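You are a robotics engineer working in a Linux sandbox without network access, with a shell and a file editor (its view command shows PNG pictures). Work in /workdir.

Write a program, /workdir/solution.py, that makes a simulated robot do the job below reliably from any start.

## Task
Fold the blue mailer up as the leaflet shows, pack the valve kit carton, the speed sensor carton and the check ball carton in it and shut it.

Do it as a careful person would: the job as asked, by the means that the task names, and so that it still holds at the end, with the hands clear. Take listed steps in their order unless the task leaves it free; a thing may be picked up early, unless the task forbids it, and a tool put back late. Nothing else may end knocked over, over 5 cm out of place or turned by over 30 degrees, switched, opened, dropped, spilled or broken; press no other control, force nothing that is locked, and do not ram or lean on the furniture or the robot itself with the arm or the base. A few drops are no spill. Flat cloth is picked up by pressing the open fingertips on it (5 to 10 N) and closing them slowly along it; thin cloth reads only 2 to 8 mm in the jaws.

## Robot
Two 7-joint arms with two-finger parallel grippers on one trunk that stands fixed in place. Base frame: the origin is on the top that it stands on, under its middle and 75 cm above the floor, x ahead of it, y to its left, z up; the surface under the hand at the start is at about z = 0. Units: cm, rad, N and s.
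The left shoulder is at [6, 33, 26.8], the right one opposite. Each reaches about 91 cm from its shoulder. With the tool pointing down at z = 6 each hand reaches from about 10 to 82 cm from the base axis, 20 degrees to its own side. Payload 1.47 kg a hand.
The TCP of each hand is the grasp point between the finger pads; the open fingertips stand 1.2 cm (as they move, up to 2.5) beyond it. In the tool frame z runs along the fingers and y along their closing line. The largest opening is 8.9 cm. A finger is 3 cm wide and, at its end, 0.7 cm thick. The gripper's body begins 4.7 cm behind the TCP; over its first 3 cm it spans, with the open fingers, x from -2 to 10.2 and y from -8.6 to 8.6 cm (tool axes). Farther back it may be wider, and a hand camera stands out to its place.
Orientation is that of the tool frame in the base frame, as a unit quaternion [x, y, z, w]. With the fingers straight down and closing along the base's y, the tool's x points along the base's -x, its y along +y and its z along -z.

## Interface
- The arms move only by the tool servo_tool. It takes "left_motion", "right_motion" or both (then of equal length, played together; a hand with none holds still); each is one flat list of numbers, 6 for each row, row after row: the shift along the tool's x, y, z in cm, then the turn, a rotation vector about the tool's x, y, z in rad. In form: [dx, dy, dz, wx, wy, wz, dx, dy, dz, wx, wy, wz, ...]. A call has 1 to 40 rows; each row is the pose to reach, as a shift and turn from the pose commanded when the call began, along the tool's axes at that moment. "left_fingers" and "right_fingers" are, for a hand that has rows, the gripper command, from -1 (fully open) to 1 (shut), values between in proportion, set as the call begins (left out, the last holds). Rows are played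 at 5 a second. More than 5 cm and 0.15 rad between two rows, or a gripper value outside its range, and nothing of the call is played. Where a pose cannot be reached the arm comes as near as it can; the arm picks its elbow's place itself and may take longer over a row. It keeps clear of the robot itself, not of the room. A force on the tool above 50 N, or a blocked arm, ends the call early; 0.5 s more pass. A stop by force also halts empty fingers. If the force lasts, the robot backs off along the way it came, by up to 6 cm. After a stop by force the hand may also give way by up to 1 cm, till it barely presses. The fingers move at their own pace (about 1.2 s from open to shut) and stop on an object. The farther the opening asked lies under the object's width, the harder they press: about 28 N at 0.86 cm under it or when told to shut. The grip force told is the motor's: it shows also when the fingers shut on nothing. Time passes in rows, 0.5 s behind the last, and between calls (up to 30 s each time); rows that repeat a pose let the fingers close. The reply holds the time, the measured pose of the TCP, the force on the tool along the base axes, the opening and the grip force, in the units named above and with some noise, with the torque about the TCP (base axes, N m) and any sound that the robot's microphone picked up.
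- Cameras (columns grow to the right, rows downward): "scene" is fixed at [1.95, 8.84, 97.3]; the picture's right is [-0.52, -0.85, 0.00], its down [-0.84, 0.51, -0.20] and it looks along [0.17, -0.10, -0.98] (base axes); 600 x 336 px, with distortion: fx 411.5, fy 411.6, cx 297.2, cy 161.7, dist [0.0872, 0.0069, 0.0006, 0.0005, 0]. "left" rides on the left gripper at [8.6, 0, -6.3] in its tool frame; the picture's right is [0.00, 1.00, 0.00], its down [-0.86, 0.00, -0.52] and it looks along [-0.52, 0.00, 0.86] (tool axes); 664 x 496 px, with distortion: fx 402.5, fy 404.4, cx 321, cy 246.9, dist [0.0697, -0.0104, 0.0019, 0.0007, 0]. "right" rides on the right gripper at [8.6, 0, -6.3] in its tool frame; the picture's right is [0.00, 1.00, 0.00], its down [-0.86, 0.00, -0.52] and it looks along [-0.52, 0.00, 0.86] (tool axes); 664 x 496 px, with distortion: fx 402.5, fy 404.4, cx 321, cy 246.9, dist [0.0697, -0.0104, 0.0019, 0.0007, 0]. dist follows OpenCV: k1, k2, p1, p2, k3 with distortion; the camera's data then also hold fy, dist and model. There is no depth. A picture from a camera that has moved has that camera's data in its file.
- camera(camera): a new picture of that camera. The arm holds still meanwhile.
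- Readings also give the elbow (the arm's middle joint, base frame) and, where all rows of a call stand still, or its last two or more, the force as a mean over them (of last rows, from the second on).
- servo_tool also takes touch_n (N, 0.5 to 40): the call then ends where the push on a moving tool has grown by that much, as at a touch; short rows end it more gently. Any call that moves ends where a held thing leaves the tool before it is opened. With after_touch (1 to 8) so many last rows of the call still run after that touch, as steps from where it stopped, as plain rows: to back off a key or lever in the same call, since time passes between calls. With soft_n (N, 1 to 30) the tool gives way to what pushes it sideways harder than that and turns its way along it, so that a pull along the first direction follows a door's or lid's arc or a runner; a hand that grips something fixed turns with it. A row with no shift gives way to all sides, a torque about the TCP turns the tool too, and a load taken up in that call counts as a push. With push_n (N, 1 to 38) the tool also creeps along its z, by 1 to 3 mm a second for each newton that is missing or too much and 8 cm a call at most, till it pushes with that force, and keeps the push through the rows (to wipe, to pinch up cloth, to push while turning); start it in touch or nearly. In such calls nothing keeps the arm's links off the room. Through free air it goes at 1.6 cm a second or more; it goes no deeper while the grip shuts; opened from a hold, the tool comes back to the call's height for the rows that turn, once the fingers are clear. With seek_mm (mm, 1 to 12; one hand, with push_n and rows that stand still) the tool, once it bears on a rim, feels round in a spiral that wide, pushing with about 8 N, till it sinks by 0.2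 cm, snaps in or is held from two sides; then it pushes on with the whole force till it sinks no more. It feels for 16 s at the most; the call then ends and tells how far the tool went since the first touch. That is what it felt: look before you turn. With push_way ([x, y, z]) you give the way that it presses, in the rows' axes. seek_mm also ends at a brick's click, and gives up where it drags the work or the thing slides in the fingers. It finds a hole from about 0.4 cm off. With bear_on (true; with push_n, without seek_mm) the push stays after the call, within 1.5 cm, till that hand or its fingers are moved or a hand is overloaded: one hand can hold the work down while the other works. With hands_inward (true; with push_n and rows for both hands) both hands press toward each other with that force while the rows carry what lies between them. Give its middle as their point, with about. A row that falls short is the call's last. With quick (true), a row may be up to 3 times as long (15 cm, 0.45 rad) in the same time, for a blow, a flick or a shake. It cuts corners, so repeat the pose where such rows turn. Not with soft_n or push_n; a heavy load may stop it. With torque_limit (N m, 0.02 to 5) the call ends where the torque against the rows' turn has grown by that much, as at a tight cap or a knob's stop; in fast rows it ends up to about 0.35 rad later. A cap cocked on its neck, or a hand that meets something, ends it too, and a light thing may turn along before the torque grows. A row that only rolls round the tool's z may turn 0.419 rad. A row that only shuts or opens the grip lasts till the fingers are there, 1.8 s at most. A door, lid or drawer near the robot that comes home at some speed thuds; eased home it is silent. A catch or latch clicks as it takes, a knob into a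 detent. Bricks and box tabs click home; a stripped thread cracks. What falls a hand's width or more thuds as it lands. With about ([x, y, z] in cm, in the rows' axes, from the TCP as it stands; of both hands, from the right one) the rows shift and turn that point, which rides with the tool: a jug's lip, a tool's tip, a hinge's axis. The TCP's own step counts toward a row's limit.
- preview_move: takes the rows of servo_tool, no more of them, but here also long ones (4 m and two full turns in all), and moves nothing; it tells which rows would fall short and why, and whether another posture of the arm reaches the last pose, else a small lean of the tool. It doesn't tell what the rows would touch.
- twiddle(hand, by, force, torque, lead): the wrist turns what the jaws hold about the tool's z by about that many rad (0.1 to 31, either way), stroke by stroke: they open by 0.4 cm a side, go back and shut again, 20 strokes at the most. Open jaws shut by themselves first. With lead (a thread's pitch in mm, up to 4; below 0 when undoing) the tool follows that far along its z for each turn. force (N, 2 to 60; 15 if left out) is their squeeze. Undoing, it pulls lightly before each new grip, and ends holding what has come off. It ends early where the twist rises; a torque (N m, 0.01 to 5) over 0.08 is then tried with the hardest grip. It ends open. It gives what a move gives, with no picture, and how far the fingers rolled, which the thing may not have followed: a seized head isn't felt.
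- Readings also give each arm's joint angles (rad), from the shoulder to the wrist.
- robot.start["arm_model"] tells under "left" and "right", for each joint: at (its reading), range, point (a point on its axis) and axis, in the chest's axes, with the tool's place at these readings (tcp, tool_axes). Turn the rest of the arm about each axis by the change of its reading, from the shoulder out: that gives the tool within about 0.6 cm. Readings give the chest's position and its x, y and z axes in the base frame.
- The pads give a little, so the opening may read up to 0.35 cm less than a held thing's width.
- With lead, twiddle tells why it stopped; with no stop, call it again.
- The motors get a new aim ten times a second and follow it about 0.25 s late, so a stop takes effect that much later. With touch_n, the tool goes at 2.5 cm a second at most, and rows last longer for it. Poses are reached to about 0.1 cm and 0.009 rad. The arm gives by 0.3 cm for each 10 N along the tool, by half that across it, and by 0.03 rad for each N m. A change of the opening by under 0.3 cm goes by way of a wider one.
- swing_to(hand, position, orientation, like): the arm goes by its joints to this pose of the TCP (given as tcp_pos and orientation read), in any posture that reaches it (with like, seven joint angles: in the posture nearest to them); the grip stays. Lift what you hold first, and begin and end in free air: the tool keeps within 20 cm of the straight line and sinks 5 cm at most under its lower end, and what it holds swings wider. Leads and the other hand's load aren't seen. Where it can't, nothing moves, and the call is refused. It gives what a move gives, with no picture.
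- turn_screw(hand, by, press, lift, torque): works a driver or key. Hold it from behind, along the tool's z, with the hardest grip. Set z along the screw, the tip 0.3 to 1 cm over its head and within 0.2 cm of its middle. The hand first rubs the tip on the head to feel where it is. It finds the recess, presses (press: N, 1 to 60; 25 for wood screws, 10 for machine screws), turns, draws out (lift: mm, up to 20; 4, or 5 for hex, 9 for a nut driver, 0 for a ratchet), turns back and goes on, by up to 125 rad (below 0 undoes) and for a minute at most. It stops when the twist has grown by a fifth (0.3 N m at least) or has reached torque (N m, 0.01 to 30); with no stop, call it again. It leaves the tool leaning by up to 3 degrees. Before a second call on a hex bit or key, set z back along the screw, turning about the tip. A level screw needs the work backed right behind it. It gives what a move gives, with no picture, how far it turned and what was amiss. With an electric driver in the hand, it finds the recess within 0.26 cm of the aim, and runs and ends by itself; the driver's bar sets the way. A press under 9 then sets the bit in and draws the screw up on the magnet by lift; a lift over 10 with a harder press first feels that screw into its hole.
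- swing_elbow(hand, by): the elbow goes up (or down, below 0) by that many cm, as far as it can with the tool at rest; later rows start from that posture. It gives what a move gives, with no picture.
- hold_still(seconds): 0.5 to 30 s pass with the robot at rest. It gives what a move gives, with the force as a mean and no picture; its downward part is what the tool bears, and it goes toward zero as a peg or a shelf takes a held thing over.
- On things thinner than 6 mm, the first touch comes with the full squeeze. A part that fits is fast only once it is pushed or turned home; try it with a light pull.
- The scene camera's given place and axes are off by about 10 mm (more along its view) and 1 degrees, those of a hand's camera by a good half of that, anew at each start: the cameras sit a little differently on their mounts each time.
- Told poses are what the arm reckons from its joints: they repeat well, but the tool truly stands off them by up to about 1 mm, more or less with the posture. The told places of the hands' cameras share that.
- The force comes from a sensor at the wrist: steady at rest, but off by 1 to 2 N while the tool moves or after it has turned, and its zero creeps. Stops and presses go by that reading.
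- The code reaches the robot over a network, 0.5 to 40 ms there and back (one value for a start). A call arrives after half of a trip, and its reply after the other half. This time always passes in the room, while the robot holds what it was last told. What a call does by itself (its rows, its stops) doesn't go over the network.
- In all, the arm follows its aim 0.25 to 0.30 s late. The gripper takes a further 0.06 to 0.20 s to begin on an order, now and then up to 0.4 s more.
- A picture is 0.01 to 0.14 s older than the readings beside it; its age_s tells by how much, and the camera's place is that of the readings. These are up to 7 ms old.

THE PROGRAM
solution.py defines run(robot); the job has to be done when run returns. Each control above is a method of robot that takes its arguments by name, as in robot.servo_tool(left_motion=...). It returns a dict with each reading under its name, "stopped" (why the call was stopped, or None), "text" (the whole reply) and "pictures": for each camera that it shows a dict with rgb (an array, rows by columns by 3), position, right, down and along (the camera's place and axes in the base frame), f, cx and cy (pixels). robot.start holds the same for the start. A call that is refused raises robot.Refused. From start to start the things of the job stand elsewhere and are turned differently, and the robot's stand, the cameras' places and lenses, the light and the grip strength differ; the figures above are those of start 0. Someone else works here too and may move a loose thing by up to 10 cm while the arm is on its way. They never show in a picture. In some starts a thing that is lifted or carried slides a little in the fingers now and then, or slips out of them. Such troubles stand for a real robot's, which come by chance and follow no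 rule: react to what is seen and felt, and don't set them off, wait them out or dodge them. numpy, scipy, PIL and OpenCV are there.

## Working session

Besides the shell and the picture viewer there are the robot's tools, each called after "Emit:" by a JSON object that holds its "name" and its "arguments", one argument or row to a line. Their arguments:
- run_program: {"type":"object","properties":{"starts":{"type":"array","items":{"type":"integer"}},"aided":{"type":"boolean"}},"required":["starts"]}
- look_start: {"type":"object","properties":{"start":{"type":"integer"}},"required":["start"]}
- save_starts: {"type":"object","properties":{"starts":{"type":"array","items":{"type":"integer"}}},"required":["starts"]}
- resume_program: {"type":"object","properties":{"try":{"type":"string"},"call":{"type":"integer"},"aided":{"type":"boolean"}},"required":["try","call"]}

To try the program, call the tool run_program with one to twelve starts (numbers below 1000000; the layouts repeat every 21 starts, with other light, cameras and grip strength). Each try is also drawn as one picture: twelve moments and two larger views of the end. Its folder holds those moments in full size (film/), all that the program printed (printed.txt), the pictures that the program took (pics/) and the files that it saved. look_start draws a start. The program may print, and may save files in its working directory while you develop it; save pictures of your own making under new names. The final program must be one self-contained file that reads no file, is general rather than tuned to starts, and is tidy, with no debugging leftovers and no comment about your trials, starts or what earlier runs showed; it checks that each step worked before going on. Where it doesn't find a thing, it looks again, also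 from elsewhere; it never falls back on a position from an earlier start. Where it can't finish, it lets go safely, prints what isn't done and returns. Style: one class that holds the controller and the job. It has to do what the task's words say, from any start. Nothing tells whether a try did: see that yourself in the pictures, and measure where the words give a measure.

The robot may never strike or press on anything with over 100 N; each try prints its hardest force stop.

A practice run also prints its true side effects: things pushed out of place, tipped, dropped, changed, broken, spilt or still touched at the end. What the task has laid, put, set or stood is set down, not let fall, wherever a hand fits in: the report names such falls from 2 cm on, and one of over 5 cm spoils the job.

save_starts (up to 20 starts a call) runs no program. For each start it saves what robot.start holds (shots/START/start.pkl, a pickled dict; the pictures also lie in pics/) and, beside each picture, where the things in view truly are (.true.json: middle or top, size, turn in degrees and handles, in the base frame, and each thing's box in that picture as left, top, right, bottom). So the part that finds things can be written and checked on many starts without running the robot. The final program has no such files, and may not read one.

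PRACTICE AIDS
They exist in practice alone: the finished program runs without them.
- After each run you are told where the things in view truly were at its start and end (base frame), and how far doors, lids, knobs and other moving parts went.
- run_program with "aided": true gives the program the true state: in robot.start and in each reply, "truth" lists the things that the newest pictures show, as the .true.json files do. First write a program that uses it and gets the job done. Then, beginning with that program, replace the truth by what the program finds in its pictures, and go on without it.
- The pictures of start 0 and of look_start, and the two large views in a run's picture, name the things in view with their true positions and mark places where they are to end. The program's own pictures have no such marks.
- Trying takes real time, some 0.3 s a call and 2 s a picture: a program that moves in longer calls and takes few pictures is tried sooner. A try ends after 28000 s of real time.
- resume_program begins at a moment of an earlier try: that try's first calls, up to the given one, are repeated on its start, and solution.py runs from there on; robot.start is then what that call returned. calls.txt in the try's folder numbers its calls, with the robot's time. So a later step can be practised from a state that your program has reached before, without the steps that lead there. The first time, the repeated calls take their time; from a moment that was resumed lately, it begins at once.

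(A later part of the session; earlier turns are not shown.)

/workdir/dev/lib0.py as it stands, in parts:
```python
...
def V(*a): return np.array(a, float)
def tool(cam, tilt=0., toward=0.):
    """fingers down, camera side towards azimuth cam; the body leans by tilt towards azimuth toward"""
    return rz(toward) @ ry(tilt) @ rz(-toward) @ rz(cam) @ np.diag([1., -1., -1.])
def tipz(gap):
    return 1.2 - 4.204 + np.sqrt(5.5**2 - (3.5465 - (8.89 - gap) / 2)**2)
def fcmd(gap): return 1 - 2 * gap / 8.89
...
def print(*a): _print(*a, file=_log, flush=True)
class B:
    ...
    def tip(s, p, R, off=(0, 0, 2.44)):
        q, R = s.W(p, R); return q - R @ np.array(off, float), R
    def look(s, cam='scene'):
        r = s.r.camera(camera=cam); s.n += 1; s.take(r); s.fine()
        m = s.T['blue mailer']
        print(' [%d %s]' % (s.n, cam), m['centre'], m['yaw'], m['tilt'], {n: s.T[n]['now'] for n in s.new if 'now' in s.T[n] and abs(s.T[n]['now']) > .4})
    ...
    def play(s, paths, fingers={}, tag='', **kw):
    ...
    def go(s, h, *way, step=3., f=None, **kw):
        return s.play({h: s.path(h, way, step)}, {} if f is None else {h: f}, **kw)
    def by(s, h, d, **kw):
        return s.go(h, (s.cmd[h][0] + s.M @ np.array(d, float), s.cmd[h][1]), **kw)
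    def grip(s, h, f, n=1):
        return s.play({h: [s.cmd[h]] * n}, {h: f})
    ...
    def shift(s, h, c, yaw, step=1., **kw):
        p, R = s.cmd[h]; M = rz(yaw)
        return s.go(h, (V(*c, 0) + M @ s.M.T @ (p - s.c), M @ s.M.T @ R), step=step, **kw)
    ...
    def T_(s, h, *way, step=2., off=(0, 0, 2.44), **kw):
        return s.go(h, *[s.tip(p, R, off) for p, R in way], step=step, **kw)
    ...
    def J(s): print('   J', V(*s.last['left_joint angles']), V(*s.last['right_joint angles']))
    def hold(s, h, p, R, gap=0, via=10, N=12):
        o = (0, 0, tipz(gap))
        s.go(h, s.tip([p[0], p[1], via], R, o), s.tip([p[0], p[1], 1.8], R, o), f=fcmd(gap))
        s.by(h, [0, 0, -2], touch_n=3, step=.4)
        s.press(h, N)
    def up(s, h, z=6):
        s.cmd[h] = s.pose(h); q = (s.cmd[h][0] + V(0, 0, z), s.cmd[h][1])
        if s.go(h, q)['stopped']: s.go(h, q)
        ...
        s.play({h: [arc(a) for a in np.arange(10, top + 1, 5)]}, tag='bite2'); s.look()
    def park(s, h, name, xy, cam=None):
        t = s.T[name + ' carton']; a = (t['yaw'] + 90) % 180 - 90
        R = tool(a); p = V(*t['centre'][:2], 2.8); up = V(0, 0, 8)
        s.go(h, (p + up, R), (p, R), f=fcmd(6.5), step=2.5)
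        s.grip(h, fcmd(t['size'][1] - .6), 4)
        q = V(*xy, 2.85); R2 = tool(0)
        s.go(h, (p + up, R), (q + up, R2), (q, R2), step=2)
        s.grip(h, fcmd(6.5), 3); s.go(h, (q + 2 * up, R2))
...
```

Emit:
{"name": "resume_program", "arguments": {
  "try": "runs/019_start0",
  "call": 41,
  "aided": true
}}

```text
start 0: the program ran to its end; ended at 130 s after 34 calls; force stops 0; side effects: parts mailer is still touched; picture: runs/023_start0/film.png
truly, at the start (base frame, cm): blue mailer middle [13.0, -0.9, 0.2], turned -92.0 degrees; valve kit carton middle [23.6, 23.8, 0.9], turned -110.0 degrees; blue mailer inside top [13.4, -0.9, 0.3], turned -92.0 degrees; speed sensor carton middle [32.5, -20.9, 0.9], turned 63.0 degrees; check ball carton middle [23.1, -22.9, 0.8], turned 168.0 degrees; leaflet middle [51.6, 3.6, 13.3], turned -95.0 degrees; blue mailer left lid wing middle [30.3, 9.1, 0.2], turned to 0.0 degrees (shut 90.0, open 0.0); blue mailer tuck flap middle [38.0, -1.7, 0.2], turned to 0.0 degrees (shut 90.0, open 0.0); blue mailer lid middle [29.9, -1.4, 0.2], turned to 0.0 degrees (shut 90.0, open 0.0); blue mailer left back ear middle [21.8, 10.2, 0.2], turned to -0.0 degrees (shut 90.0, open 0.0); blue mailer back wall middle [21.6, -1.2, 0.2], turned to -0.0 degrees (shut 90.0, open 0.0); blue mailer right lid wing middle [29.6, -11.9, 0.2], turned to 0.0 degrees (shut 90.0, open 0.0); blue mailer right back ear middle [21.0, -12.5, 0.2], turned to -0.0 degrees (shut 90.0, open 0.0); blue mailer left outer wall middle [13.4, 11.6, 0.2], turned to 0.0 degrees (shut 90.0, open 0.0); blue mailer left wall top middle [13.5, 15.1, 0.2], turned to -0.0 degrees (shut 90.0, open 0.0); blue mailer left inner wall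 middle [13.6, 18.5, 0.2], turned to -0.0 degrees (shut 90.0, open 0.0)
truly, at the end (base frame, cm): blue mailer middle [8.9, -3.8, 0.2], turned -89.0 degrees; valve kit carton middle [33.0, 33.0, 0.9], turned 179.0 degrees; blue mailer inside top [9.3, -3.8, 0.3], turned -89.0 degrees; speed sensor carton middle [37.9, -29.9, 0.9], turned 0.0 degrees; check ball carton middle [30.1, -34.9, 0.8], turned -180.0 degrees; blue mailer right outer wall middle [9.0, -16.3, 0.2], turned to 0.0 degrees (shut 90.0, open 0.0); blue mailer back wall middle [17.2, -3.7, 1.4], turned to 23.7 degrees (shut 90.0, open 0.0); blue mailer right back ear middle [17.1, -15.1, 1.4], turned to 0.3 degrees (shut 90.0, open 0.0); blue mailer tuck flap middle [31.1, -3.6, 9.2], turned to 35.5 degrees (shut 90.0, open 0.0); blue mailer right wall top middle [9.0, -19.8, 0.2], turned to 0.0 degrees (shut 90.0, open 0.0); blue mailer left lid wing middle [24.8, 6.8, 4.8], turned to 0.2 degrees (shut 90.0, open 0.0); blue mailer front wall middle [0.4, -3.9, 0.2], turned to 0.0 degrees (shut 90.0, open 0.0); blue mailer right front ear middle [0.6, -15.3, 0.2], turned to 0.1 degrees (shut 90.0, open 0.0); blue mailer lid middle [24.9, -3.7, 4.7], turned to -0.5 degrees (shut 90.0, open 0.0); blue mailer right inner wall middle [9.1, -23.2, 0.2], turned to 0.0 degrees (shut 90.0, open 0.0); blue mailer right lid wing middle [25.0, -14.2, 4.8], turned to 0.4 degrees (shut 90.0, open 0.0)
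truly, parts that move: blue mailer left lid wing turns from 90 (shut) to 0 (open) degrees: 0 at the start, 0 to 0.2 on the way, 0.2 at the end; blue mailer tuck flap turns from 90 (shut) to 0 (open) degrees: 0 at the start, 0 to 76.3 on the way, 35.5 at the end; blue mailer lid turns from 90 (shut) to 0 (open) degrees: 0 at the start, -0.5 to 12.9 on the way, -0.5 at the end; blue mailer left back ear turns from 90 (shut) to 0 (open) degrees: -0 at the start, -0 to 0.2 on the way, 0.2 at the end; blue mailer back wall turns from 90 (shut) to 0 (open) degrees: -0 at the start, -0.1 to 60.3 on the way, 23.7 at the end; blue mailer right lid wing turns from 90 (shut) to 0 (open) degrees: 0 at the start, 0 to 0.4 on the way, 0.4 at the end; blue mailer right back ear turns from 90 (shut) to 0 (open) degrees: -0 at the start, -0 to 0.3 on the way, 0.3 at the end; blue mailer left outer wall turns from 90 (shut) to 0 (open) degrees: 0 at the start, 0 to 0 on the way, 0 at the end
```

```bash
cd /workdir && dev/l "cut -c1-150"; python3 dev/m.py - 3 1 5:
```

```text
/workdir/runs/023_start0
07:16:40
 [1 scene] [9.0, -3.8, 0.2] -90.0 0 {}
4 press r tip [15.98 -2.91  0.55] err [ 0.    0.   -0.06] F [-3.65 -9.52 26.3 ] gap 0.0 
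9 pre l tip [29.29  3.15  0.06] err [ 0.6   0.12 -0.03] F [ 8.8  -0.05  0.1 ] gap 0.0 
10 bite l tip [28.61  3.25  2.76] err [0.7  0.22 0.  ] F [10.69  2.26  0.8 ] gap 0.0 
 [11 scene] [8.9, -3.9, 0.2] -90.0 0 {'tuck flap': 28.4}
 [13 scene] [8.9, -3.9, 0.2] -90.0 0 {'tuck flap': 8.1}
14 bite2 l tip [25.14  2.77  4.83] err [0.14 0.04 0.03] F [ 3.3  -0.02  1.4 ] gap 0.0 
 [15 scene] [8.9, -3.9, 0.2] -90.0 0 {'tuck flap': 76.3}
 [18 scene] [8.9, -3.9, 0.2] -90.0 0 {'tuck flap': 35.9}
22 press r tip [ 3.05 -5.47  0.61] err [ 0.01  0.14 -0.14] F [ 2.97 -5.92 21.3 ] gap 4.25 
 [24 scene] [8.9, -3.9, 0.2] -90.0 0 {'tuck flap': 37.6, 'back wall': 1.6, 'lid': 2.0}
 [26 scene] [8.9, -3.9, 0.2] -90.0 0 {'tuck flap': 50.4, 'back wall': 14.9, 'lid': 12.6}
 [28 scene] [8.9, -3.8, 0.2] -90.0 0 {'tuck flap': 50.8, 'back wall': 36.1, 'lid': 12.9}
 [30 scene] [8.9, -3.8, 0.2] -89.0 0 {'back wall': 60.3, 'tuck flap': 51.5, 'lid': 11.8}
 [32 scene] [8.9, -3.8, 0.2] -89.0 0 {'back wall': 23.7, 'lid': -0.5}
   J [ 2.34 -1.23 -0.78  2.77 -0.91  1.2  -1.  ] [ 1.06 -0.31  0.48  3.05 -0.33  0.38 -1.32]
 [34 scene] [8.9, -3.8, 0.2] -89.0 0 {'back wall': 23.7, 'tuck flap': 35.5, 'lid': -0.5}
runs/023_start0 11 (1800, 672)
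```

```bash
cd /workdir && sed -n 55,64p runs/023_start0/calls.txt; dev/x <<'EOF'
def run(robot):
    b = B(robot); b.look()
    R = tool(180, 48, 90)
    b.T_('left', ([26.3, 12, 8], R), ([26.3, 9.5, .7], R), ([26.3, 6, .7], R), step=1.5)
    def peg(a):
        r = np.interp(a, [0, 50, 100], [20.9, 17.5, 16]); t = np.radians(a)
        return [5.4 + r * np.cos(t) + 1.2 * np.sin(t), 6 - min(1, a / 20), .7 + r * np.sin(t)], tool(180, np.interp(a, [0, 50, 90], [48, 40, 20]), 90)
    for a0 in (0, 35, 70):
        b.T_('left', *[peg(a) for a in range(a0 + 5, a0 + 36, 5)]); b.look()
    b.T_('left', *[peg(a) for a in range(100, 44, -5)]); b.look()
    b.by('left', [0, 11, 4])
    b.up('right', 3)
    b.T_('right', ([4, -5, 5], tool(140)), ([4, 0, 4], tool(90)), ([4, 0, .55], tool(90)), f=1); b.look()
    b.go('right', (V(23 + 5.0, 0, b.cmd['right'][0][2]), tool(90)), step=1.2, tag='pull'); b.look()
    b.T_('right', ([3, 0, 6], tool(90)), ([1.5, -18.5, 8], tool(0)), ([1.5, -18.5, 6], tool(-90)))
    b.hold('right', [1.5, -18.5], tool(-90), gap=4, via=4, N=15); b.J()
    R = tool(180)
    b.T_('left', ([19, 14, 22], R), ([19.3, 12, 13], R), ([19.3, 0, 13], R)); b.look()
    def push(a):
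        r = np.interp(a, [50, 105, 150], [16.5, 15.5, 8]); t = np.radians(a)
        return [5.4 + r * np.cos(t) + .15 * np.sin(t) + 1.5, 0, .15 + r * np.sin(t) - .15 * np.cos(t)], R
    for a0 in (50, 80, 110, 140):
        b.T_('left', *[push(a) for a in range(a0 + 5, a0 + 31, 5)], tag='over'); b.look()
    b.T_('left', *[push(a) for a in range(160, 74, -5)]); b.by('left', [0, 0, 8]); b.look()
EOF
```

```text
55 108.3 s servo_tool
56 108.3 s camera
57 109.3 s servo_tool
58 110.3 s servo_tool
59 110.3 s camera
60 111.3 s servo_tool
61 113.1 s servo_tool
62 114.2 s servo_tool
63 116.4 s servo_tool
64 120.3 s servo_tool
```

Emit:
{"name": "resume_program", "arguments": {
  "try": "runs/023_start0",
  "call": 63,
  "aided": true
}}

```text
start 0: the program ran to its end; ended at 131 s after 12 calls; force stops 0; side effects: parts mailer is still touched; picture: runs/024_start0/film.png
truly, at the start (base frame, cm): blue mailer middle [13.0, -0.9, 0.2], turned -92.0 degrees; valve kit carton middle [23.6, 23.8, 0.9], turned -110.0 degrees; blue mailer inside top [13.4, -0.9, 0.3], turned -92.0 degrees; speed sensor carton middle [32.5, -20.9, 0.9], turned 63.0 degrees; check ball carton middle [23.1, -22.9, 0.8], turned 168.0 degrees; leaflet middle [51.6, 3.6, 13.3], turned -95.0 degrees; blue mailer left lid wing middle [30.3, 9.1, 0.2], turned to 0.0 degrees (shut 90.0, open 0.0); blue mailer tuck flap middle [38.0, -1.7, 0.2], turned to 0.0 degrees (shut 90.0, open 0.0); blue mailer lid middle [29.9, -1.4, 0.2], turned to 0.0 degrees (shut 90.0, open 0.0); blue mailer left back ear middle [21.8, 10.2, 0.2], turned to -0.0 degrees (shut 90.0, open 0.0); blue mailer back wall middle [21.6, -1.2, 0.2], turned to -0.0 degrees (shut 90.0, open 0.0); blue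 mailer right lid wing middle [29.6, -11.9, 0.2], turned to 0.0 degrees (shut 90.0, open 0.0); blue mailer right back ear middle [21.0, -12.5, 0.2], turned to -0.0 degrees (shut 90.0, open 0.0); blue mailer left outer wall middle [13.4, 11.6, 0.2], turned to 0.0 degrees (shut 90.0, open 0.0); blue mailer left wall top middle [13.5, 15.1, 0.2], turned to -0.0 degrees (shut 90.0, open 0.0); blue mailer left inner wall middle [13.6, 18.5, 0.2], turned to -0.0 degrees (shut 90.0, open 0.0)
truly, at the end (base frame, cm): blue mailer middle [6.5, -4.7, 0.2], turned -70.0 degrees; valve kit carton middle [33.0, 33.0, 0.9], turned 179.0 degrees; blue mailer inside top [6.9, -4.5, 0.3], turned -70.0 degrees; speed sensor carton middle [37.9, -29.9, 0.9], turned 0.0 degrees; check ball carton middle [30.1, -34.9, 0.8], turned -180.0 degrees; blue mailer right outer wall middle [10.9, -16.4, 0.2], turned to 0.3 degrees (shut 90.0, open 0.0); blue mailer right back ear middle [18.1, -12.5, 1.3], turned to 0.3 degrees (shut 90.0, open 0.0); blue mailer back wall middle [14.4, -1.8, 1.4], turned to 22.7 degrees (shut 90.0, open 0.0); blue mailer tuck flap middle [23.5, 1.6, 13.4], turned to 36.0 degrees (shut 90.0, open 0.0); blue mailer right wall top middle [12.1, -19.7, 0.2], turned to 0.0 degrees (shut 90.0, open 0.0); blue mailer left lid wing middle [16.6, 10.2, 6.6], turned to 0.2 degrees (shut 90.0, open 0.0); blue mailer right front ear middle [2.6, -18.3, 0.2], turned to 0.2 degrees (shut 90.0, open 0.0); blue mailer front wall middle [-1.4, -7.6, 0.2], turned to 0.3 degrees (shut 90.0, open 0.0); blue mailer right lid wing middle [23.9, -9.5, 6.6], turned to 0.4 degrees (shut 90.0, open 0.0); blue mailer lid middle [20.2, 0.3, 6.6], turned to 27.5 degrees (shut 90.0, open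 0.0); blue mailer right inner wall middle [13.2, -22.9, 0.2], turned to 0.0 degrees (shut 90.0, open 0.0)
truly, parts that move: blue mailer left lid wing turns from 90 (shut) to 0 (open) degrees: 0 at the start, 0 to 0.2 on the way, 0.2 at the end; blue mailer tuck flap turns from 90 (shut) to 0 (open) degrees: 0 at the start, 0 to 76.3 on the way, 36 at the end; blue mailer lid turns from 90 (shut) to 0 (open) degrees: 0 at the start, 0 to 59.7 on the way, 27.5 at the end; blue mailer left back ear turns from 90 (shut) to 0 (open) degrees: -0 at the start, -0 to 0.2 on the way, 0.2 at the end; blue mailer back wall turns from 90 (shut) to 0 (open) degrees: -0 at the start, -0.1 to 50.7 on the way, 22.7 at the end; blue mailer right lid wing turns from 90 (shut) to 0 (open) degrees: 0 at the start, 0 to 0.4 on the way, 0.4 at the end; blue mailer right back ear turns from 90 (shut) to 0 (open) degrees: -0 at the start, -0 to 0.3 on the way, 0.3 at the end; blue mailer left outer wall turns from 90 (shut) to 0 (open) degrees: 0 at the start, 0 to 0.1 on the way, 0.1 at the end
```

```bash
cd /workdir && dev/l "cut -c1-170"; python3 dev/m.py - 3 1 3:
```

```text
/workdir/runs/024_start0
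07:19:17
 [1 scene] [8.9, -3.9, 0.2] -90.0 0 {'tuck flap': 35.9}
 [4 scene] [8.9, -3.9, 0.2] -90.0 0 {'tuck flap': 50.3, 'back wall': 24.5, 'lid': 12.9}
 [6 scene] [8.8, -3.8, 0.2] -89.0 0 {'tuck flap': 50.8, 'back wall': 46.4, 'lid': 31.2}
 [8 scene] [7.2, -4.3, 0.2] -77.0 0 {'tuck flap': 24.7, 'back wall': 50.7, 'lid': 59.7}
 [10 scene] [6.5, -4.7, 0.2] -70.0 0 {'tuck flap': 36.0, 'back wall': 22.7, 'lid': 27.5}
    > left hand out of reach, approached as far as the arm can: row 2 (row 2: joint 4 at its end (1 is at the shoulder); short by 2.7 cm and 0.0 rad)
   J [ 1.41 -1.89 -1.43  3.16 -1.49  1.18 -1.47] [ 1.05 -0.31  0.49  3.05 -0.33  0.36 -1.31]
 [12 scene] [6.5, -4.7, 0.2] -70.0 0 {'back wall': 22.7, 'tuck flap': 36.0, 'lid': 27.5}
runs/024_start0 6 (1800, 336)
```

```bash
cd /workdir
python3 - <<'EOF'
s=open('dev/lib0.py').read()
i=s.index("    def park(s")
new='''    def nip(s, h, edge, out, L, R, gap=8.89, pre=.6, via=8, top=40):
        """pad of the outer finger lifts an edge; returns at(d, z) for that pad's tip"""
        out = V(*out, 0); o = V(0, np.sign((s.M @ out) @ (s.M @ R)[:, 1]) * gap / 2, tipz(gap)); e = V(*edge, 0) + out * .7
        s.go(h, s.tip(e + V(0, 0, via), R, o), s.tip(e + V(0, 0, .9), R, o), f=fcmd(gap))
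        s.by(h, [0, 0, -2], touch_n=2, step=.3)
        s.by(h, -2 * out, touch_n=2.5, step=.2)
        p0, R0 = s.cmd[h]; print('edge found at', s.M.T @ (p0 + R0 @ o - s.c))
        def at(d, z): return p0 + s.M @ (out * d + V(0, 0, z)), R0
        def arc(a): a = np.radians(a); return at((L - pre) * np.cos(a) - L, (L - pre) * np.sin(a))
        s.play({h: [arc(0)] * 2}, tag='pre')
        s.play({h: [arc(a) for a in (2, 5, 9, 13, 17, 21, 25, 29, 33)]}, tag='bite'); s.look()
        s.play({h: [at(-.4, 3), at(.8, 3), at(.8, 1.5), at(.8, .15), at(.4, .15)]})
        def arc(a): a = np.radians(a); return at(L * (np.cos(a) - 1) + .15 * np.sin(a), max(.15, L * np.sin(a) - 1.3 + .5 * min(a, 1)))
        s.play({h: [arc(a) for a in np.arange(10, top + 1, 5)]}, tag='bite2'); s.look()
        return at
'''
open('dev/lib0.py','w').write(s[:i]+new+s[i:])
EOF
dev/x <<'EOF'
def run(robot):
    b = B(robot); b.look()
    b.hold('right', [15.5, -6], tool(-90), gap=4, via=6, N=28)
    b.nip('left', [27.8, 3.5], (1, 0), 5.6, tool(90, 2.5, 0))
    b.T_('left', ([22.16, 3.5, 1.3], tool(90)))
    b.grip('left', 1, 7); b.look()
    b.up('right', 5); b.T_('right', ([12, -16, 6], tool(-90, 10, 0)))
    b.hold('right', [3, -18], tool(-90, 20, 0), via=4, N=15); b.look()
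    def arc(a, r=16.85):
        t = np.radians(a); R = tool(90, np.interp(a, [70, 115], [0, 15]), 180)
        return V(5.4 + r * np.cos(t), 3.5, .15 + r * np.sin(t)) - R[:, 2] * 1.15, R
    for a0 in (0, 20, 40, 65, 90):
        b.T_('left', *[arc(a) for a in range(a0 + 5, a0 + 21 + 5 * (a0 > 30), 5)], tag='arc'); b.look()
    b.J()
    b.T_('left', *[arc(a) for a in range(110, 54, -5)], tag='back'); b.look()
    b.up('right', 6); b.look()
    b.shift('left', (23, 0), 0, step=1.2, tag='pull'); b.look()
    b.T_('right', ([1.5, -18.5, 6], tool(-90)))
    b.hold('right', [1.5, -18.5], tool(-90), gap=4, via=4, N=15); b.look()
    b.grip('left', fcmd(4), 4); b.by('left', [0, 0, 6]); b.look()
EOF
```

```text
(no output)
```

Emit:
{"name": "resume_program", "arguments": {
  "try": "runs/013_start0",
  "call": 26,
  "aided": true
}}

```text
start 0: the program ran to its end; ended at 111 s after 42 calls; force stops 0; side effects: none; picture: runs/025_start0/film.png
truly, at the start (base frame, cm): blue mailer middle [13.0, -0.9, 0.2], turned -92.0 degrees; valve kit carton middle [23.6, 23.8, 0.9], turned -110.0 degrees; blue mailer inside top [13.4, -0.9, 0.3], turned -92.0 degrees; speed sensor carton middle [32.5, -20.9, 0.9], turned 63.0 degrees; check ball carton middle [23.1, -22.9, 0.8], turned 168.0 degrees; leaflet middle [51.6, 3.6, 13.3], turned -95.0 degrees; blue mailer left lid wing middle [30.3, 9.1, 0.2], turned to 0.0 degrees (shut 90.0, open 0.0); blue mailer tuck flap middle [38.0, -1.7, 0.2], turned to 0.0 degrees (shut 90.0, open 0.0); blue mailer lid middle [29.9, -1.4, 0.2], turned to 0.0 degrees (shut 90.0, open 0.0); blue mailer left back ear middle [21.8, 10.2, 0.2], turned to -0.0 degrees (shut 90.0, open 0.0); blue mailer back wall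 middle [21.6, -1.2, 0.2], turned to -0.0 degrees (shut 90.0, open 0.0); blue mailer right lid wing middle [29.6, -11.9, 0.2], turned to 0.0 degrees (shut 90.0, open 0.0); blue mailer right back ear middle [21.0, -12.5, 0.2], turned to -0.0 degrees (shut 90.0, open 0.0); blue mailer left outer wall middle [13.4, 11.6, 0.2], turned to 0.0 degrees (shut 90.0, open 0.0); blue mailer left wall top middle [13.5, 15.1, 0.2], turned to -0.0 degrees (shut 90.0, open 0.0); blue mailer left inner wall middle [13.6, 18.5, 0.2], turned to -0.0 degrees (shut 90.0, open 0.0)
truly, at the end (base frame, cm): blue mailer middle [8.9, 4.8, 0.2], turned -89.0 degrees; valve kit carton middle [33.0, 33.0, 0.9], turned 179.0 degrees; blue mailer inside top [9.3, 4.8, 0.3], turned -89.0 degrees; speed sensor carton middle [37.9, -29.9, 0.9], turned 0.0 degrees; check ball carton middle [30.1, -34.9, 0.8], turned -180.0 degrees; blue mailer right inner wall middle [9.3, -14.6, 0.2], turned to 0.5 degrees (shut 90.0, open 0.0); blue mailer right wall top middle [9.2, -11.2, 0.2], turned to -0.5 degrees (shut 90.0, open 0.0); blue mailer right outer wall middle [9.1, -7.7, 0.2], turned to -0.0 degrees (shut 90.0, open 0.0); blue mailer right back ear middle [17.5, -6.4, 0.2], turned to 0.2 degrees (shut 90.0, open 0.0); blue mailer right front ear middle [0.7, -6.7, 0.2], turned to 0.1 degrees (shut 90.0, open 0.0); leaflet middle [51.6, 3.6, 13.3], turned -95.0 degrees; blue mailer tuck flap middle [33.8, 5.3, 0.4], turned to 4.8 degrees (shut 90.0, open 0.0); blue mailer right lid wing middle [26.0, -5.4, 0.2], turned to 0.3 degrees (shut 90.0, open 0.0); blue mailer back wall middle [17.4, 5.0, 0.2], turned to 0.0 degrees (shut 90.0, open 0.0); blue mailer lid middle [25.8, 5.1, 0.2], turned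 to 0.0 degrees (shut 90.0, open 0.0); blue mailer front wall middle [0.3, 4.6, 0.2], turned to -0.0 degrees (shut 90.0, open 0.0)
truly, parts that move: blue mailer left lid wing turns from 90 (shut) to 0 (open) degrees: 0 at the start, 0 to 0.1 on the way, 0.1 at the end; blue mailer tuck flap turns from 90 (shut) to 0 (open) degrees: 0 at the start, -0.1 to 4.8 on the way, 4.8 at the end; blue mailer lid turns from 90 (shut) to 0 (open) degrees: 0 at the start, 0 to 0.1 on the way, 0 at the end; blue mailer left back ear turns from 90 (shut) to 0 (open) degrees: -0 at the start, -0 to 0.2 on the way, 0.2 at the end; blue mailer back wall turns from 90 (shut) to 0 (open) degrees: -0 at the start, -0.1 to -0 on the way, 0 at the end; blue mailer right lid wing turns from 90 (shut) to 0 (open) degrees: 0 at the start, 0 to 0.3 on the way, 0.3 at the end; blue mailer right back ear turns from 90 (shut) to 0 (open) degrees: -0 at the start, -0 to 0.2 on the way, 0.2 at the end; blue mailer left outer wall turns from 90 (shut) to 0 (open) degrees: 0 at the start, 0 to 0.1 on the way, 0.1 at the end
```

```bash
cd /workdir && dev/l "cut -c1-170"; python3 dev/m.py - 3 1 3 6 9 12 -1
```

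```text
/workdir/runs/025_start0
07:22:27
 [1 scene] [9.0, 4.9, 0.2] -90.0 0 {}
4 press r tip [15.61 -5.93  0.23] err [ 0.14  0.02 -0.14] F [ -3.08 -10.38  28.4 ] gap 4.25 
edge found at [27.83  3.51  0.12]
8 pre l tip [23.24  3.58  0.33] err [0.44 0.08 0.01] F [ 8.82  2.73 -0.2 ] gap 8.88 
9 bite l tip [22.    3.56  2.92] err [ 0.02  0.06 -0.12] F [-0.1  0.2  0. ] gap 8.88 
 [10 scene] [8.8, 4.8, 0.2] -89.0 0 {'tuck flap': 3.7}
12 bite2 l tip [22.33  3.31  2.89] err [-0.04  0.02 -0.08] F [-0.3   0.11 -0.3 ] gap 8.88 
 [13 scene] [8.8, 4.8, 0.2] -89.0 0 {'tuck flap': 4.8}
 [16 scene] [8.9, 4.8, 0.2] -89.0 0 {'tuck flap': 4.8}
22 press r tip [  2.91 -18.18   0.33] err [ 0.01 -0.   -0.14] F [-3.07 -3.34 15.5 ] gap 0.0 
 [23 scene] [8.9, 4.8, 0.2] -89.0 0 {'right inner wall': 0.5, 'tuck flap': 4.8}
24 arc l tip [21.31  3.51  6.99] err [ 0.07  0.02 -0.09] F [ 0.1 -0.  -0.3] gap 0.0 
 [25 scene] [8.9, 4.8, 0.2] -89.0 0 {'right inner wall': 0.5, 'tuck flap': 4.8}
26 arc l tip [18.41  3.51 12.14] err [ 0.1   0.01 -0.01] F [0.1 0.2 0.3] gap 0.0 
 [27 scene] [8.9, 4.8, 0.2] -89.0 0 {'right inner wall': 0.6, 'tuck flap': 4.8}
28 arc l tip [12.58  3.5  16.54] err [ 0.06  0.01 -0.05] F [ 0.   0.  -0.3] gap 0.0 
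 [29 scene] [8.9, 4.8, 0.2] -89.0 0 {'right inner wall': 0.6}
30 arc l tip [ 5.38  3.52 18.13] err [ 0.12  0.02 -0.03] F [ 0.   0.1 -0.2] gap 0.0 
 [31 scene] [8.9, 4.8, 0.2] -89.0 0 {'right inner wall': 0.6}
32 arc l tip [-1.99  3.49 16.58] err [ 0.04 -0.02  0.03] F [ 0.3  -0.11  0.  ] gap 0.0 
 [33 scene] [8.9, 4.8, 0.2] -89.0 0 {'right inner wall': 0.6, 'right wall top': -0.5}
   J [ 1.1  -0.91  0.63  2.78  0.24  1.17  3.02] [ 1.28 -0.25 -0.3   2.99  0.38  0.64  2.22]
34 back l tip [15.11  3.45 15.04] err [ 0.05 -0.05 -0.08] F [-0.3   0.21  0.  ] gap 0.0 
 [35 scene] [8.9, 4.8, 0.2] -89.0 0 {'right inner wall': 0.6, 'right wall top': -0.5, 'tuck flap': 4.8}
 [37 scene] [8.9, 4.8, 0.2] -89.0 0 {'right inner wall': 0.5, 'right wall top': -0.5, 'tuck flap': 4.8}
38 pull l tip [29.25 -1.77 15.05] err [ 0.12  0.09 -0.07] F [-0.  -0.1 -0.1] gap 0.0 
 [39 scene] [8.9, 4.8, 0.2] -89.0 0 {'right inner wall': 0.5, 'right wall top': -0.5, 'tuck flap': 4.8}
    > right hand out of reach, approached as far as the arm can: row 1 (row 1: the arm would meet the robot's body; short by 0.6 cm and 0.0 rad)
   J [ 0.54 -0.05  0.2   2.25  0.02  0.94  2.3 ] [ 1.09 -0.8   0.41  3.16  0.41  0.77  2.64]
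 [42 scene] [8.9, 4.8, 0.2] -89.0 0 {'right inner wall': 0.5, 'right wall top': -0.5, 'tuck flap': 4.8}
runs/025_start0 15 (1800, 672)
```

```bash
cd /workdir && cat dev/lib0.py && cat dev/x dev/l && ls runs | tail -5
```

```text
import numpy as np, cv2, time
from scipy.spatial.transform import Rotation as Rot, Slerp
np.set_printoptions(precision=2, suppress=True, linewidth=200)
def rz(a): return Rot.from_euler('z', a, degrees=True).as_matrix()
def ry(a): return Rot.from_euler('y', a, degrees=True).as_matrix()
def rx(a): return Rot.from_euler('x', a, degrees=True).as_matrix()
def V(*a): return np.array(a, float)
def tool(cam, tilt=0., toward=0.):
    """fingers down, camera side towards azimuth cam; the body leans by tilt towards azimuth toward"""
    return rz(toward) @ ry(tilt) @ rz(-toward) @ rz(cam) @ np.diag([1., -1., -1.])
def tipz(gap):
    return 1.2 - 4.204 + np.sqrt(5.5**2 - (3.5465 - (8.89 - gap) / 2)**2)
def fcmd(gap): return 1 - 2 * gap / 8.89
_log = open('log.txt', 'w')
_print = print
def print(*a): _print(*a, file=_log, flush=True)
class B:
    loud = 0
    def __init__(s, robot):
        s.r = robot; s.last = robot.start; s.cmd = {}; s.T = {}; s.n = 0
        for h in ('left', 'right'): s.cmd[h] = s.pose(h)
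        s.take(s.last)
    def take(s, r):
        t = r.get('truth')
        if t:
            if isinstance(t, dict): t = t['things']
            for x in t: s.T[x['name'].replace('blue mailer ', '')] = x
            s.new = [x['name'].replace('blue mailer ', '') for x in t]
        if 'blue mailer' in s.T:
            m = s.T['blue mailer']; s.c = V(*m['centre'][:2], 0); s.yaw = m['yaw'] + 90; s.M = rz(s.yaw)
    def W(s, p, R=None):
        q = s.c + s.M @ np.array(p, float)
        return q if R is None else (q, s.M @ R)
    def tip(s, p, R, off=(0, 0, 2.44)):
        q, R = s.W(p, R); return q - R @ np.array(off, float), R
    def look(s, cam='scene'):
        r = s.r.camera(camera=cam); s.n += 1; s.take(r); s.fine()
        m = s.T['blue mailer']
        print(' [%d %s]' % (s.n, cam), m['centre'], m['yaw'], m['tilt'], {n: s.T[n]['now'] for n in s.new if 'now' in s.T[n] and abs(s.T[n]['now']) > .4})
    def pose(s, h):
        return np.array(s.last[h + '_tcp_pos'], float), Rot.from_quat(s.last[h + '_orientation']).as_matrix()
    def rows(s, h, poses):
        p0, R0 = s.cmd[h]
        return [float(v) for p, R in poses for v in np.r_[R0.T @ (p - p0), Rot.from_matrix(R0.T @ R).as_rotvec()]]
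    def line(s, a, b, step=3., turn=.12, n=None):
        w = Rot.from_matrix(a[1].T @ b[1]).as_rotvec()
        n = n or max(1, int(np.ceil(max(np.linalg.norm(b[0] - a[0]) / step, np.linalg.norm(w) / turn))))
        return [(a[0] + (b[0] - a[0]) * k / n, a[1] @ Rot.from_rotvec(w * k / n).as_matrix()) for k in range(1, n + 1)]
    def path(s, h, way, step=3.):
        ps = [s.cmd[h]]
        for w in way: ps += s.line(ps[-1], w, step)
        return ps[1:]
    def play(s, paths, fingers={}, tag='', **kw):
        n = max(len(p) for p in paths.values())
        paths = {h: p + [p[-1]] * (n - len(p)) for h, p in paths.items()}
        for i in range(0, n, 40):
            a = {h + '_motion': s.rows(h, p[i:i + 40]) for h, p in paths.items()}
            for h, f in fingers.items(): a[h + '_fingers'] = float(f)
            s.last = s.r.servo_tool(**a, **kw); s.n += 1
            for h, p in paths.items():
                s.cmd[h] = p[i:i + 40][-1]
                if s.last['stopped'] or 'push_n' in kw: s.cmd[h] = s.pose(h)
            if s.last['stopped']: break
        for h in (paths if tag or s.loud else []):
            p, R = s.pose(h)
            t = s.M.T @ (p + R @ V(0, 0, tipz(s.last[h + '_finger_gap'])) - s.c)
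            print(s.n, tag, h[0], 'tip', t, 'err', s.M.T @ (p - paths[h][-1][0]), 'F', s.M.T @ V(*s.last[h + '_ft_force']), 'gap', s.last[h + '_finger_gap'], (s.last['stopped'] or '')[:70].replace('the force on the tool changed by as much as','TOUCH'))
        for l in s.last['text'].split('\n'):
            if not l.startswith(('stop', 't:', 'left_', 'right_', 'chest', 'left joints', 'right joints', 'truth')): print('    >', l[:300])
        if 'out of reach' in s.last['text'] and not getattr(s, 'lax', 0): s.J(); s.look(); raise SystemExit
        return s.last
    def go(s, h, *way, step=3., f=None, **kw):
        return s.play({h: s.path(h, way, step)}, {} if f is None else {h: f}, **kw)
    def by(s, h, d, **kw):
        return s.go(h, (s.cmd[h][0] + s.M @ np.array(d, float), s.cmd[h][1]), **kw)
    def grip(s, h, f, n=1):
        return s.play({h: [s.cmd[h]] * n}, {h: f})
    def swing(s, h, pose, like=None):
        p, R = pose
        kw = {} if like is None else {'like': [float(v) for v in like]}
        s.last = s.r.swing_to(hand=h, position=[float(v) for v in p], orientation=[float(v) for v in Rot.from_matrix(R).as_quat()], **kw); s.n += 1
        s.cmd[h] = s.pose(h)
        print(s.n, 'swing', h, s.cmd[h][0] - p, s.last['stopped'], s.last[h+'_joint angles'])
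    def press(s, h, n, **kw):
        return s.play({h: [s.cmd[h]] * 8}, push_n=n, bear_on=True, push_way=[float(v) for v in s.cmd[h][1].T @ V(0, 0, -1)], tag='press', **kw)
    def fine(s):
        P = {'left lid wing': (16.78, 8.2), 'tuck flap': (22.16, 0), 'lid': (11.7, 0), 'back wall': (5.4, 0), 'right lid wing': (16.78, -8.2), 'left outer wall': (0, 9.3), 'right outer wall': (0, -9.3), 'front wall': (-5.4, 0),
             'left back ear': (8.62, 9), 'right back ear': (8.62, -9), 'left inner wall': (0, 16.32), 'right inner wall': (0, -16.32)}
        a = [(0, 0)]; q = [s.T['blue mailer']['centre'][:2]]
        for n in s.new:
            if n in P and abs(s.T[n]['pivot'][2] - .2) < .11 and np.linalg.norm(s.W([*P[n], 0])[:2] - s.T[n]['pivot'][:2]) < .5: a.append(P[n]); q.append(s.T[n]['pivot'][:2])
        a = np.array(a) @ [1, 1j]; q = np.array(q) @ [1, 1j]
        if len(a) > 3:
            z = np.vdot(a - a.mean(), q - q.mean()); z /= abs(z); c = q.mean() - z * a.mean()
            s.c = V(c.real, c.imag, 0); s.yaw = np.degrees(np.angle(z)); s.M = rz(s.yaw)
    def home(s):
        s.go('left', (V(30, 22, 30), s.cmd['left'][1]), f=1)
        s.go('right', (V(30, -22, 30), s.cmd['right'][1]), f=1)
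        s.swing('left', (V(30, 22, 28), tool(0)), like=[0.5, -0.5, 0, 2.3, 0, 1.3, 0])
        s.swing('right', (V(30, -22, 28), tool(0)), like=[0.5, -0.5, 0, 2.3, 0, 1.3, 0])
    def shift(s, h, c, yaw, step=1., **kw):
        p, R = s.cmd[h]; M = rz(yaw)
        return s.go(h, (V(*c, 0) + M @ s.M.T @ (p - s.c), M @ s.M.T @ R), step=step, **kw)
    def sync(s, h):
        if np.linalg.norm(s.cmd[h][0] - s.pose(h)[0]) > .15: s.cmd[h] = s.pose(h)
    def F(s, h): return s.M.T @ V(*s.last[h + '_ft_force'])
    def T_(s, h, *way, step=2., off=(0, 0, 2.44), **kw):
        return s.go(h, *[s.tip(p, R, off) for p, R in way], step=step, **kw)
    def turn(s, h, cam):
        p, R = s.cmd[h]; x = R.T @ s.M @ rz(cam)[:, 0]; a = np.arctan2(x[1], x[0]); j = s.last[h + '_joint angles'][6]
        a = min((a, a - 2 * np.pi, a + 2 * np.pi), key=lambda t: abs(j + (t if h == 'right' else -t)))
        n = int(abs(a) / .4) + 1
        s.play({h: [(p, R @ rz(np.degrees(a * k / n))) for k in range(1, n + 1)]}, tag='turn') if abs(a) < 3 else [s.play({h: [(p, s.cmd[h][1] @ rz(np.degrees(a / 2 * k / (n // 2 + 1)))) for k in range(1, n // 2 + 2)]}, tag='turn') for _ in (0, 1)]
    def pre(s, h, *way, step=1.):
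        ps = s.path(h, [s.tip(p, R) for p, R in way], step)
        while len(ps) > 40: step *= 1.3; ps = s.path(h, [s.tip(p, R) for p, R in way], step)
        r = s.r.preview_move(**{h + '_motion': s.rows(h, ps)}); s.n += 1
        t = r['text']; import re; m = re.search(r'rows? (\d+)', t)
        if m: p, R = ps[int(m.group(1)) - 1]; print(s.n, 'pre', h[0], s.M.T @ (p + R[:, 2] * 2.44 - s.c), t[:260].replace('\n', ' '))
        else: print(s.n, 'pre', h[0], t[:100].replace('\n', ' '))
    def J(s): print('   J', V(*s.last['left_joint angles']), V(*s.last['right_joint angles']))
    def hold(s, h, p, R, gap=0, via=10, N=12):
        o = (0, 0, tipz(gap))
        s.go(h, s.tip([p[0], p[1], via], R, o), s.tip([p[0], p[1], 1.8], R, o), f=fcmd(gap))
        s.by(h, [0, 0, -2], touch_n=3, step=.4)
        s.press(h, N)
    def up(s, h, z=6):
        s.cmd[h] = s.pose(h); q = (s.cmd[h][0] + V(0, 0, z), s.cmd[h][1])
        if s.go(h, q)['stopped']: s.go(h, q)
    def bite(s, h, edge, out, L, R, half=1.5, top=80, pre=.7, via=8):
        out = V(*out, 0); e = V(*edge, 0) + out * (half + .7)
        s.go(h, s.tip(e + V(0, 0, via), R), s.tip(e + V(0, 0, .9), R), f=1)
        s.by(h, [0, 0, -2], touch_n=2, step=.3)
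        s.by(h, -2 * out, touch_n=2.5, step=.2)
        p0, R0 = s.cmd[h]
        def at(d, z): return p0 + s.M @ (out * d + V(0, 0, z)), R0
        def arc(a): a = np.radians(a); return at((L - pre) * np.cos(a) - L, (L - pre) * np.sin(a))
        s.play({h: [arc(0)] * 2}, tag='pre')
        s.play({h: [arc(a) for a in (2, 5, 9, 13, 17, 21, 25, 29, 33)]}, tag='bite'); s.look()
        s.play({h: [at(-.4, 3), at(.8, 3), at(.8, 1.5), at(.8, .15), at(.4, .15)]}); s.look()
        def arc(a): a = np.radians(a); return at(L * (np.cos(a) - 1) + .15 * np.sin(a), max(.15, L * np.sin(a) - 1.3 + .5 * min(a, 1)))
        s.play({h: [arc(a) for a in np.arange(10, top + 1, 5)]}, tag='bite2'); s.look()
    def nip(s, h, edge, out, L, R, gap=8.89, pre=.6, via=8, top=40):
        """pad of the outer finger lifts an edge; returns at(d, z) for that pad's tip"""
        out = V(*out, 0); o = V(0, np.sign((s.M @ out) @ (s.M @ R)[:, 1]) * gap / 2, tipz(gap)); e = V(*edge, 0) + out * .7
        s.go(h, s.tip(e + V(0, 0, via), R, o), s.tip(e + V(0, 0, .9), R, o), f=fcmd(gap))
        s.by(h, [0, 0, -2], touch_n=2, step=.3)
        s.by(h, -2 * out, touch_n=2.5, step=.2)
        p0, R0 = s.cmd[h]; print('edge found at', s.M.T @ (p0 + R0 @ o - s.c))
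        def at(d, z): return p0 + s.M @ (out * d + V(0, 0, z)), R0
        def arc(a): a = np.radians(a); return at((L - pre) * np.cos(a) - L, (L - pre) * np.sin(a))
        s.play({h: [arc(0)] * 2}, tag='pre')
        s.play({h: [arc(a) for a in (2, 5, 9, 13, 17, 21, 25, 29, 33)]}, tag='bite'); s.look()
        s.play({h: [at(-.4, 3), at(.8, 3), at(.8, 1.5), at(.8, .15), at(.4, .15)]})
        def arc(a): a = np.radians(a); return at(L * (np.cos(a) - 1) + .15 * np.sin(a), max(.15, L * np.sin(a) - 1.3 + .5 * min(a, 1)))
        s.play({h: [arc(a) for a in np.arange(10, top + 1, 5)]}, tag='bite2'); s.look()
        return at
    def park(s, h, name, xy, cam=None):
        t = s.T[name + ' carton']; a = (t['yaw'] + 90) % 180 - 90
        R = tool(a); p = V(*t['centre'][:2], 2.8); up = V(0, 0, 8)
        s.go(h, (p + up, R), (p, R), f=fcmd(6.5), step=2.5)
        s.grip(h, fcmd(t['size'][1] - .6), 4)
        q = V(*xy, 2.85); R2 = tool(0)
        s.go(h, (p + up, R), (q + up, R2), (q, R2), step=2)
        s.grip(h, fcmd(6.5), 3); s.go(h, (q + 2 * up, R2))
    def carry(s, c, yaw):
        R = {'left': tool(90), 'right': tool(-90)}; S = {'left': 1, 'right': -1}
        s.play({h: [*s.path(h, [s.tip([24.2, S[h] * 10.3, 12], R[h]), s.tip([24.2, S[h] * 10.3, 1], R[h])])] for h in R}, {'left': 1, 'right': 1})
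        s.play({h: s.path(h, [s.tip([24.2, S[h] * 10.3, .12], R[h])], .3) for h in R})
        s.play({h: s.path(h, [s.tip([24.2, S[h] * 9.05, .12], R[h])], .3) for h in R}, tag='squeeze')
        c0, y0 = s.c.copy(), s.yaw; P = {h: [] for h in R}
        n = int(np.linalg.norm(V(*c, 0) - c0) + abs(yaw - y0) / 2 + 2)
        for k in range(1, n + 1):
            s.c = c0 + (V(*c, 0) - c0) * k / n; s.yaw = y0 + (yaw - y0) * k / n; s.M = rz(s.yaw)
            for h in R: P[h].append(s.tip([24.2, S[h] * 9.05, .12], R[h]))
        s.play(P, tag='carry')
        s.play({h: s.path(h, [s.tip([24.2, S[h] * 10.3, .2], R[h]), s.tip([24.2, S[h] * 10.3, 10], R[h])]) for h in R})
#!/bin/bash
cd /workdir; cat dev/lib0.py > solution.py; cat >> solution.py; python3 -m py_compile solution.py
#!/bin/bash
d=$(ls -d /workdir/runs/* | tail -1); echo $d; date +%T; cat $d/log.txt | ${1:-cat}
021_start0
022_start0
023_start0
024_start0
025_start0
```

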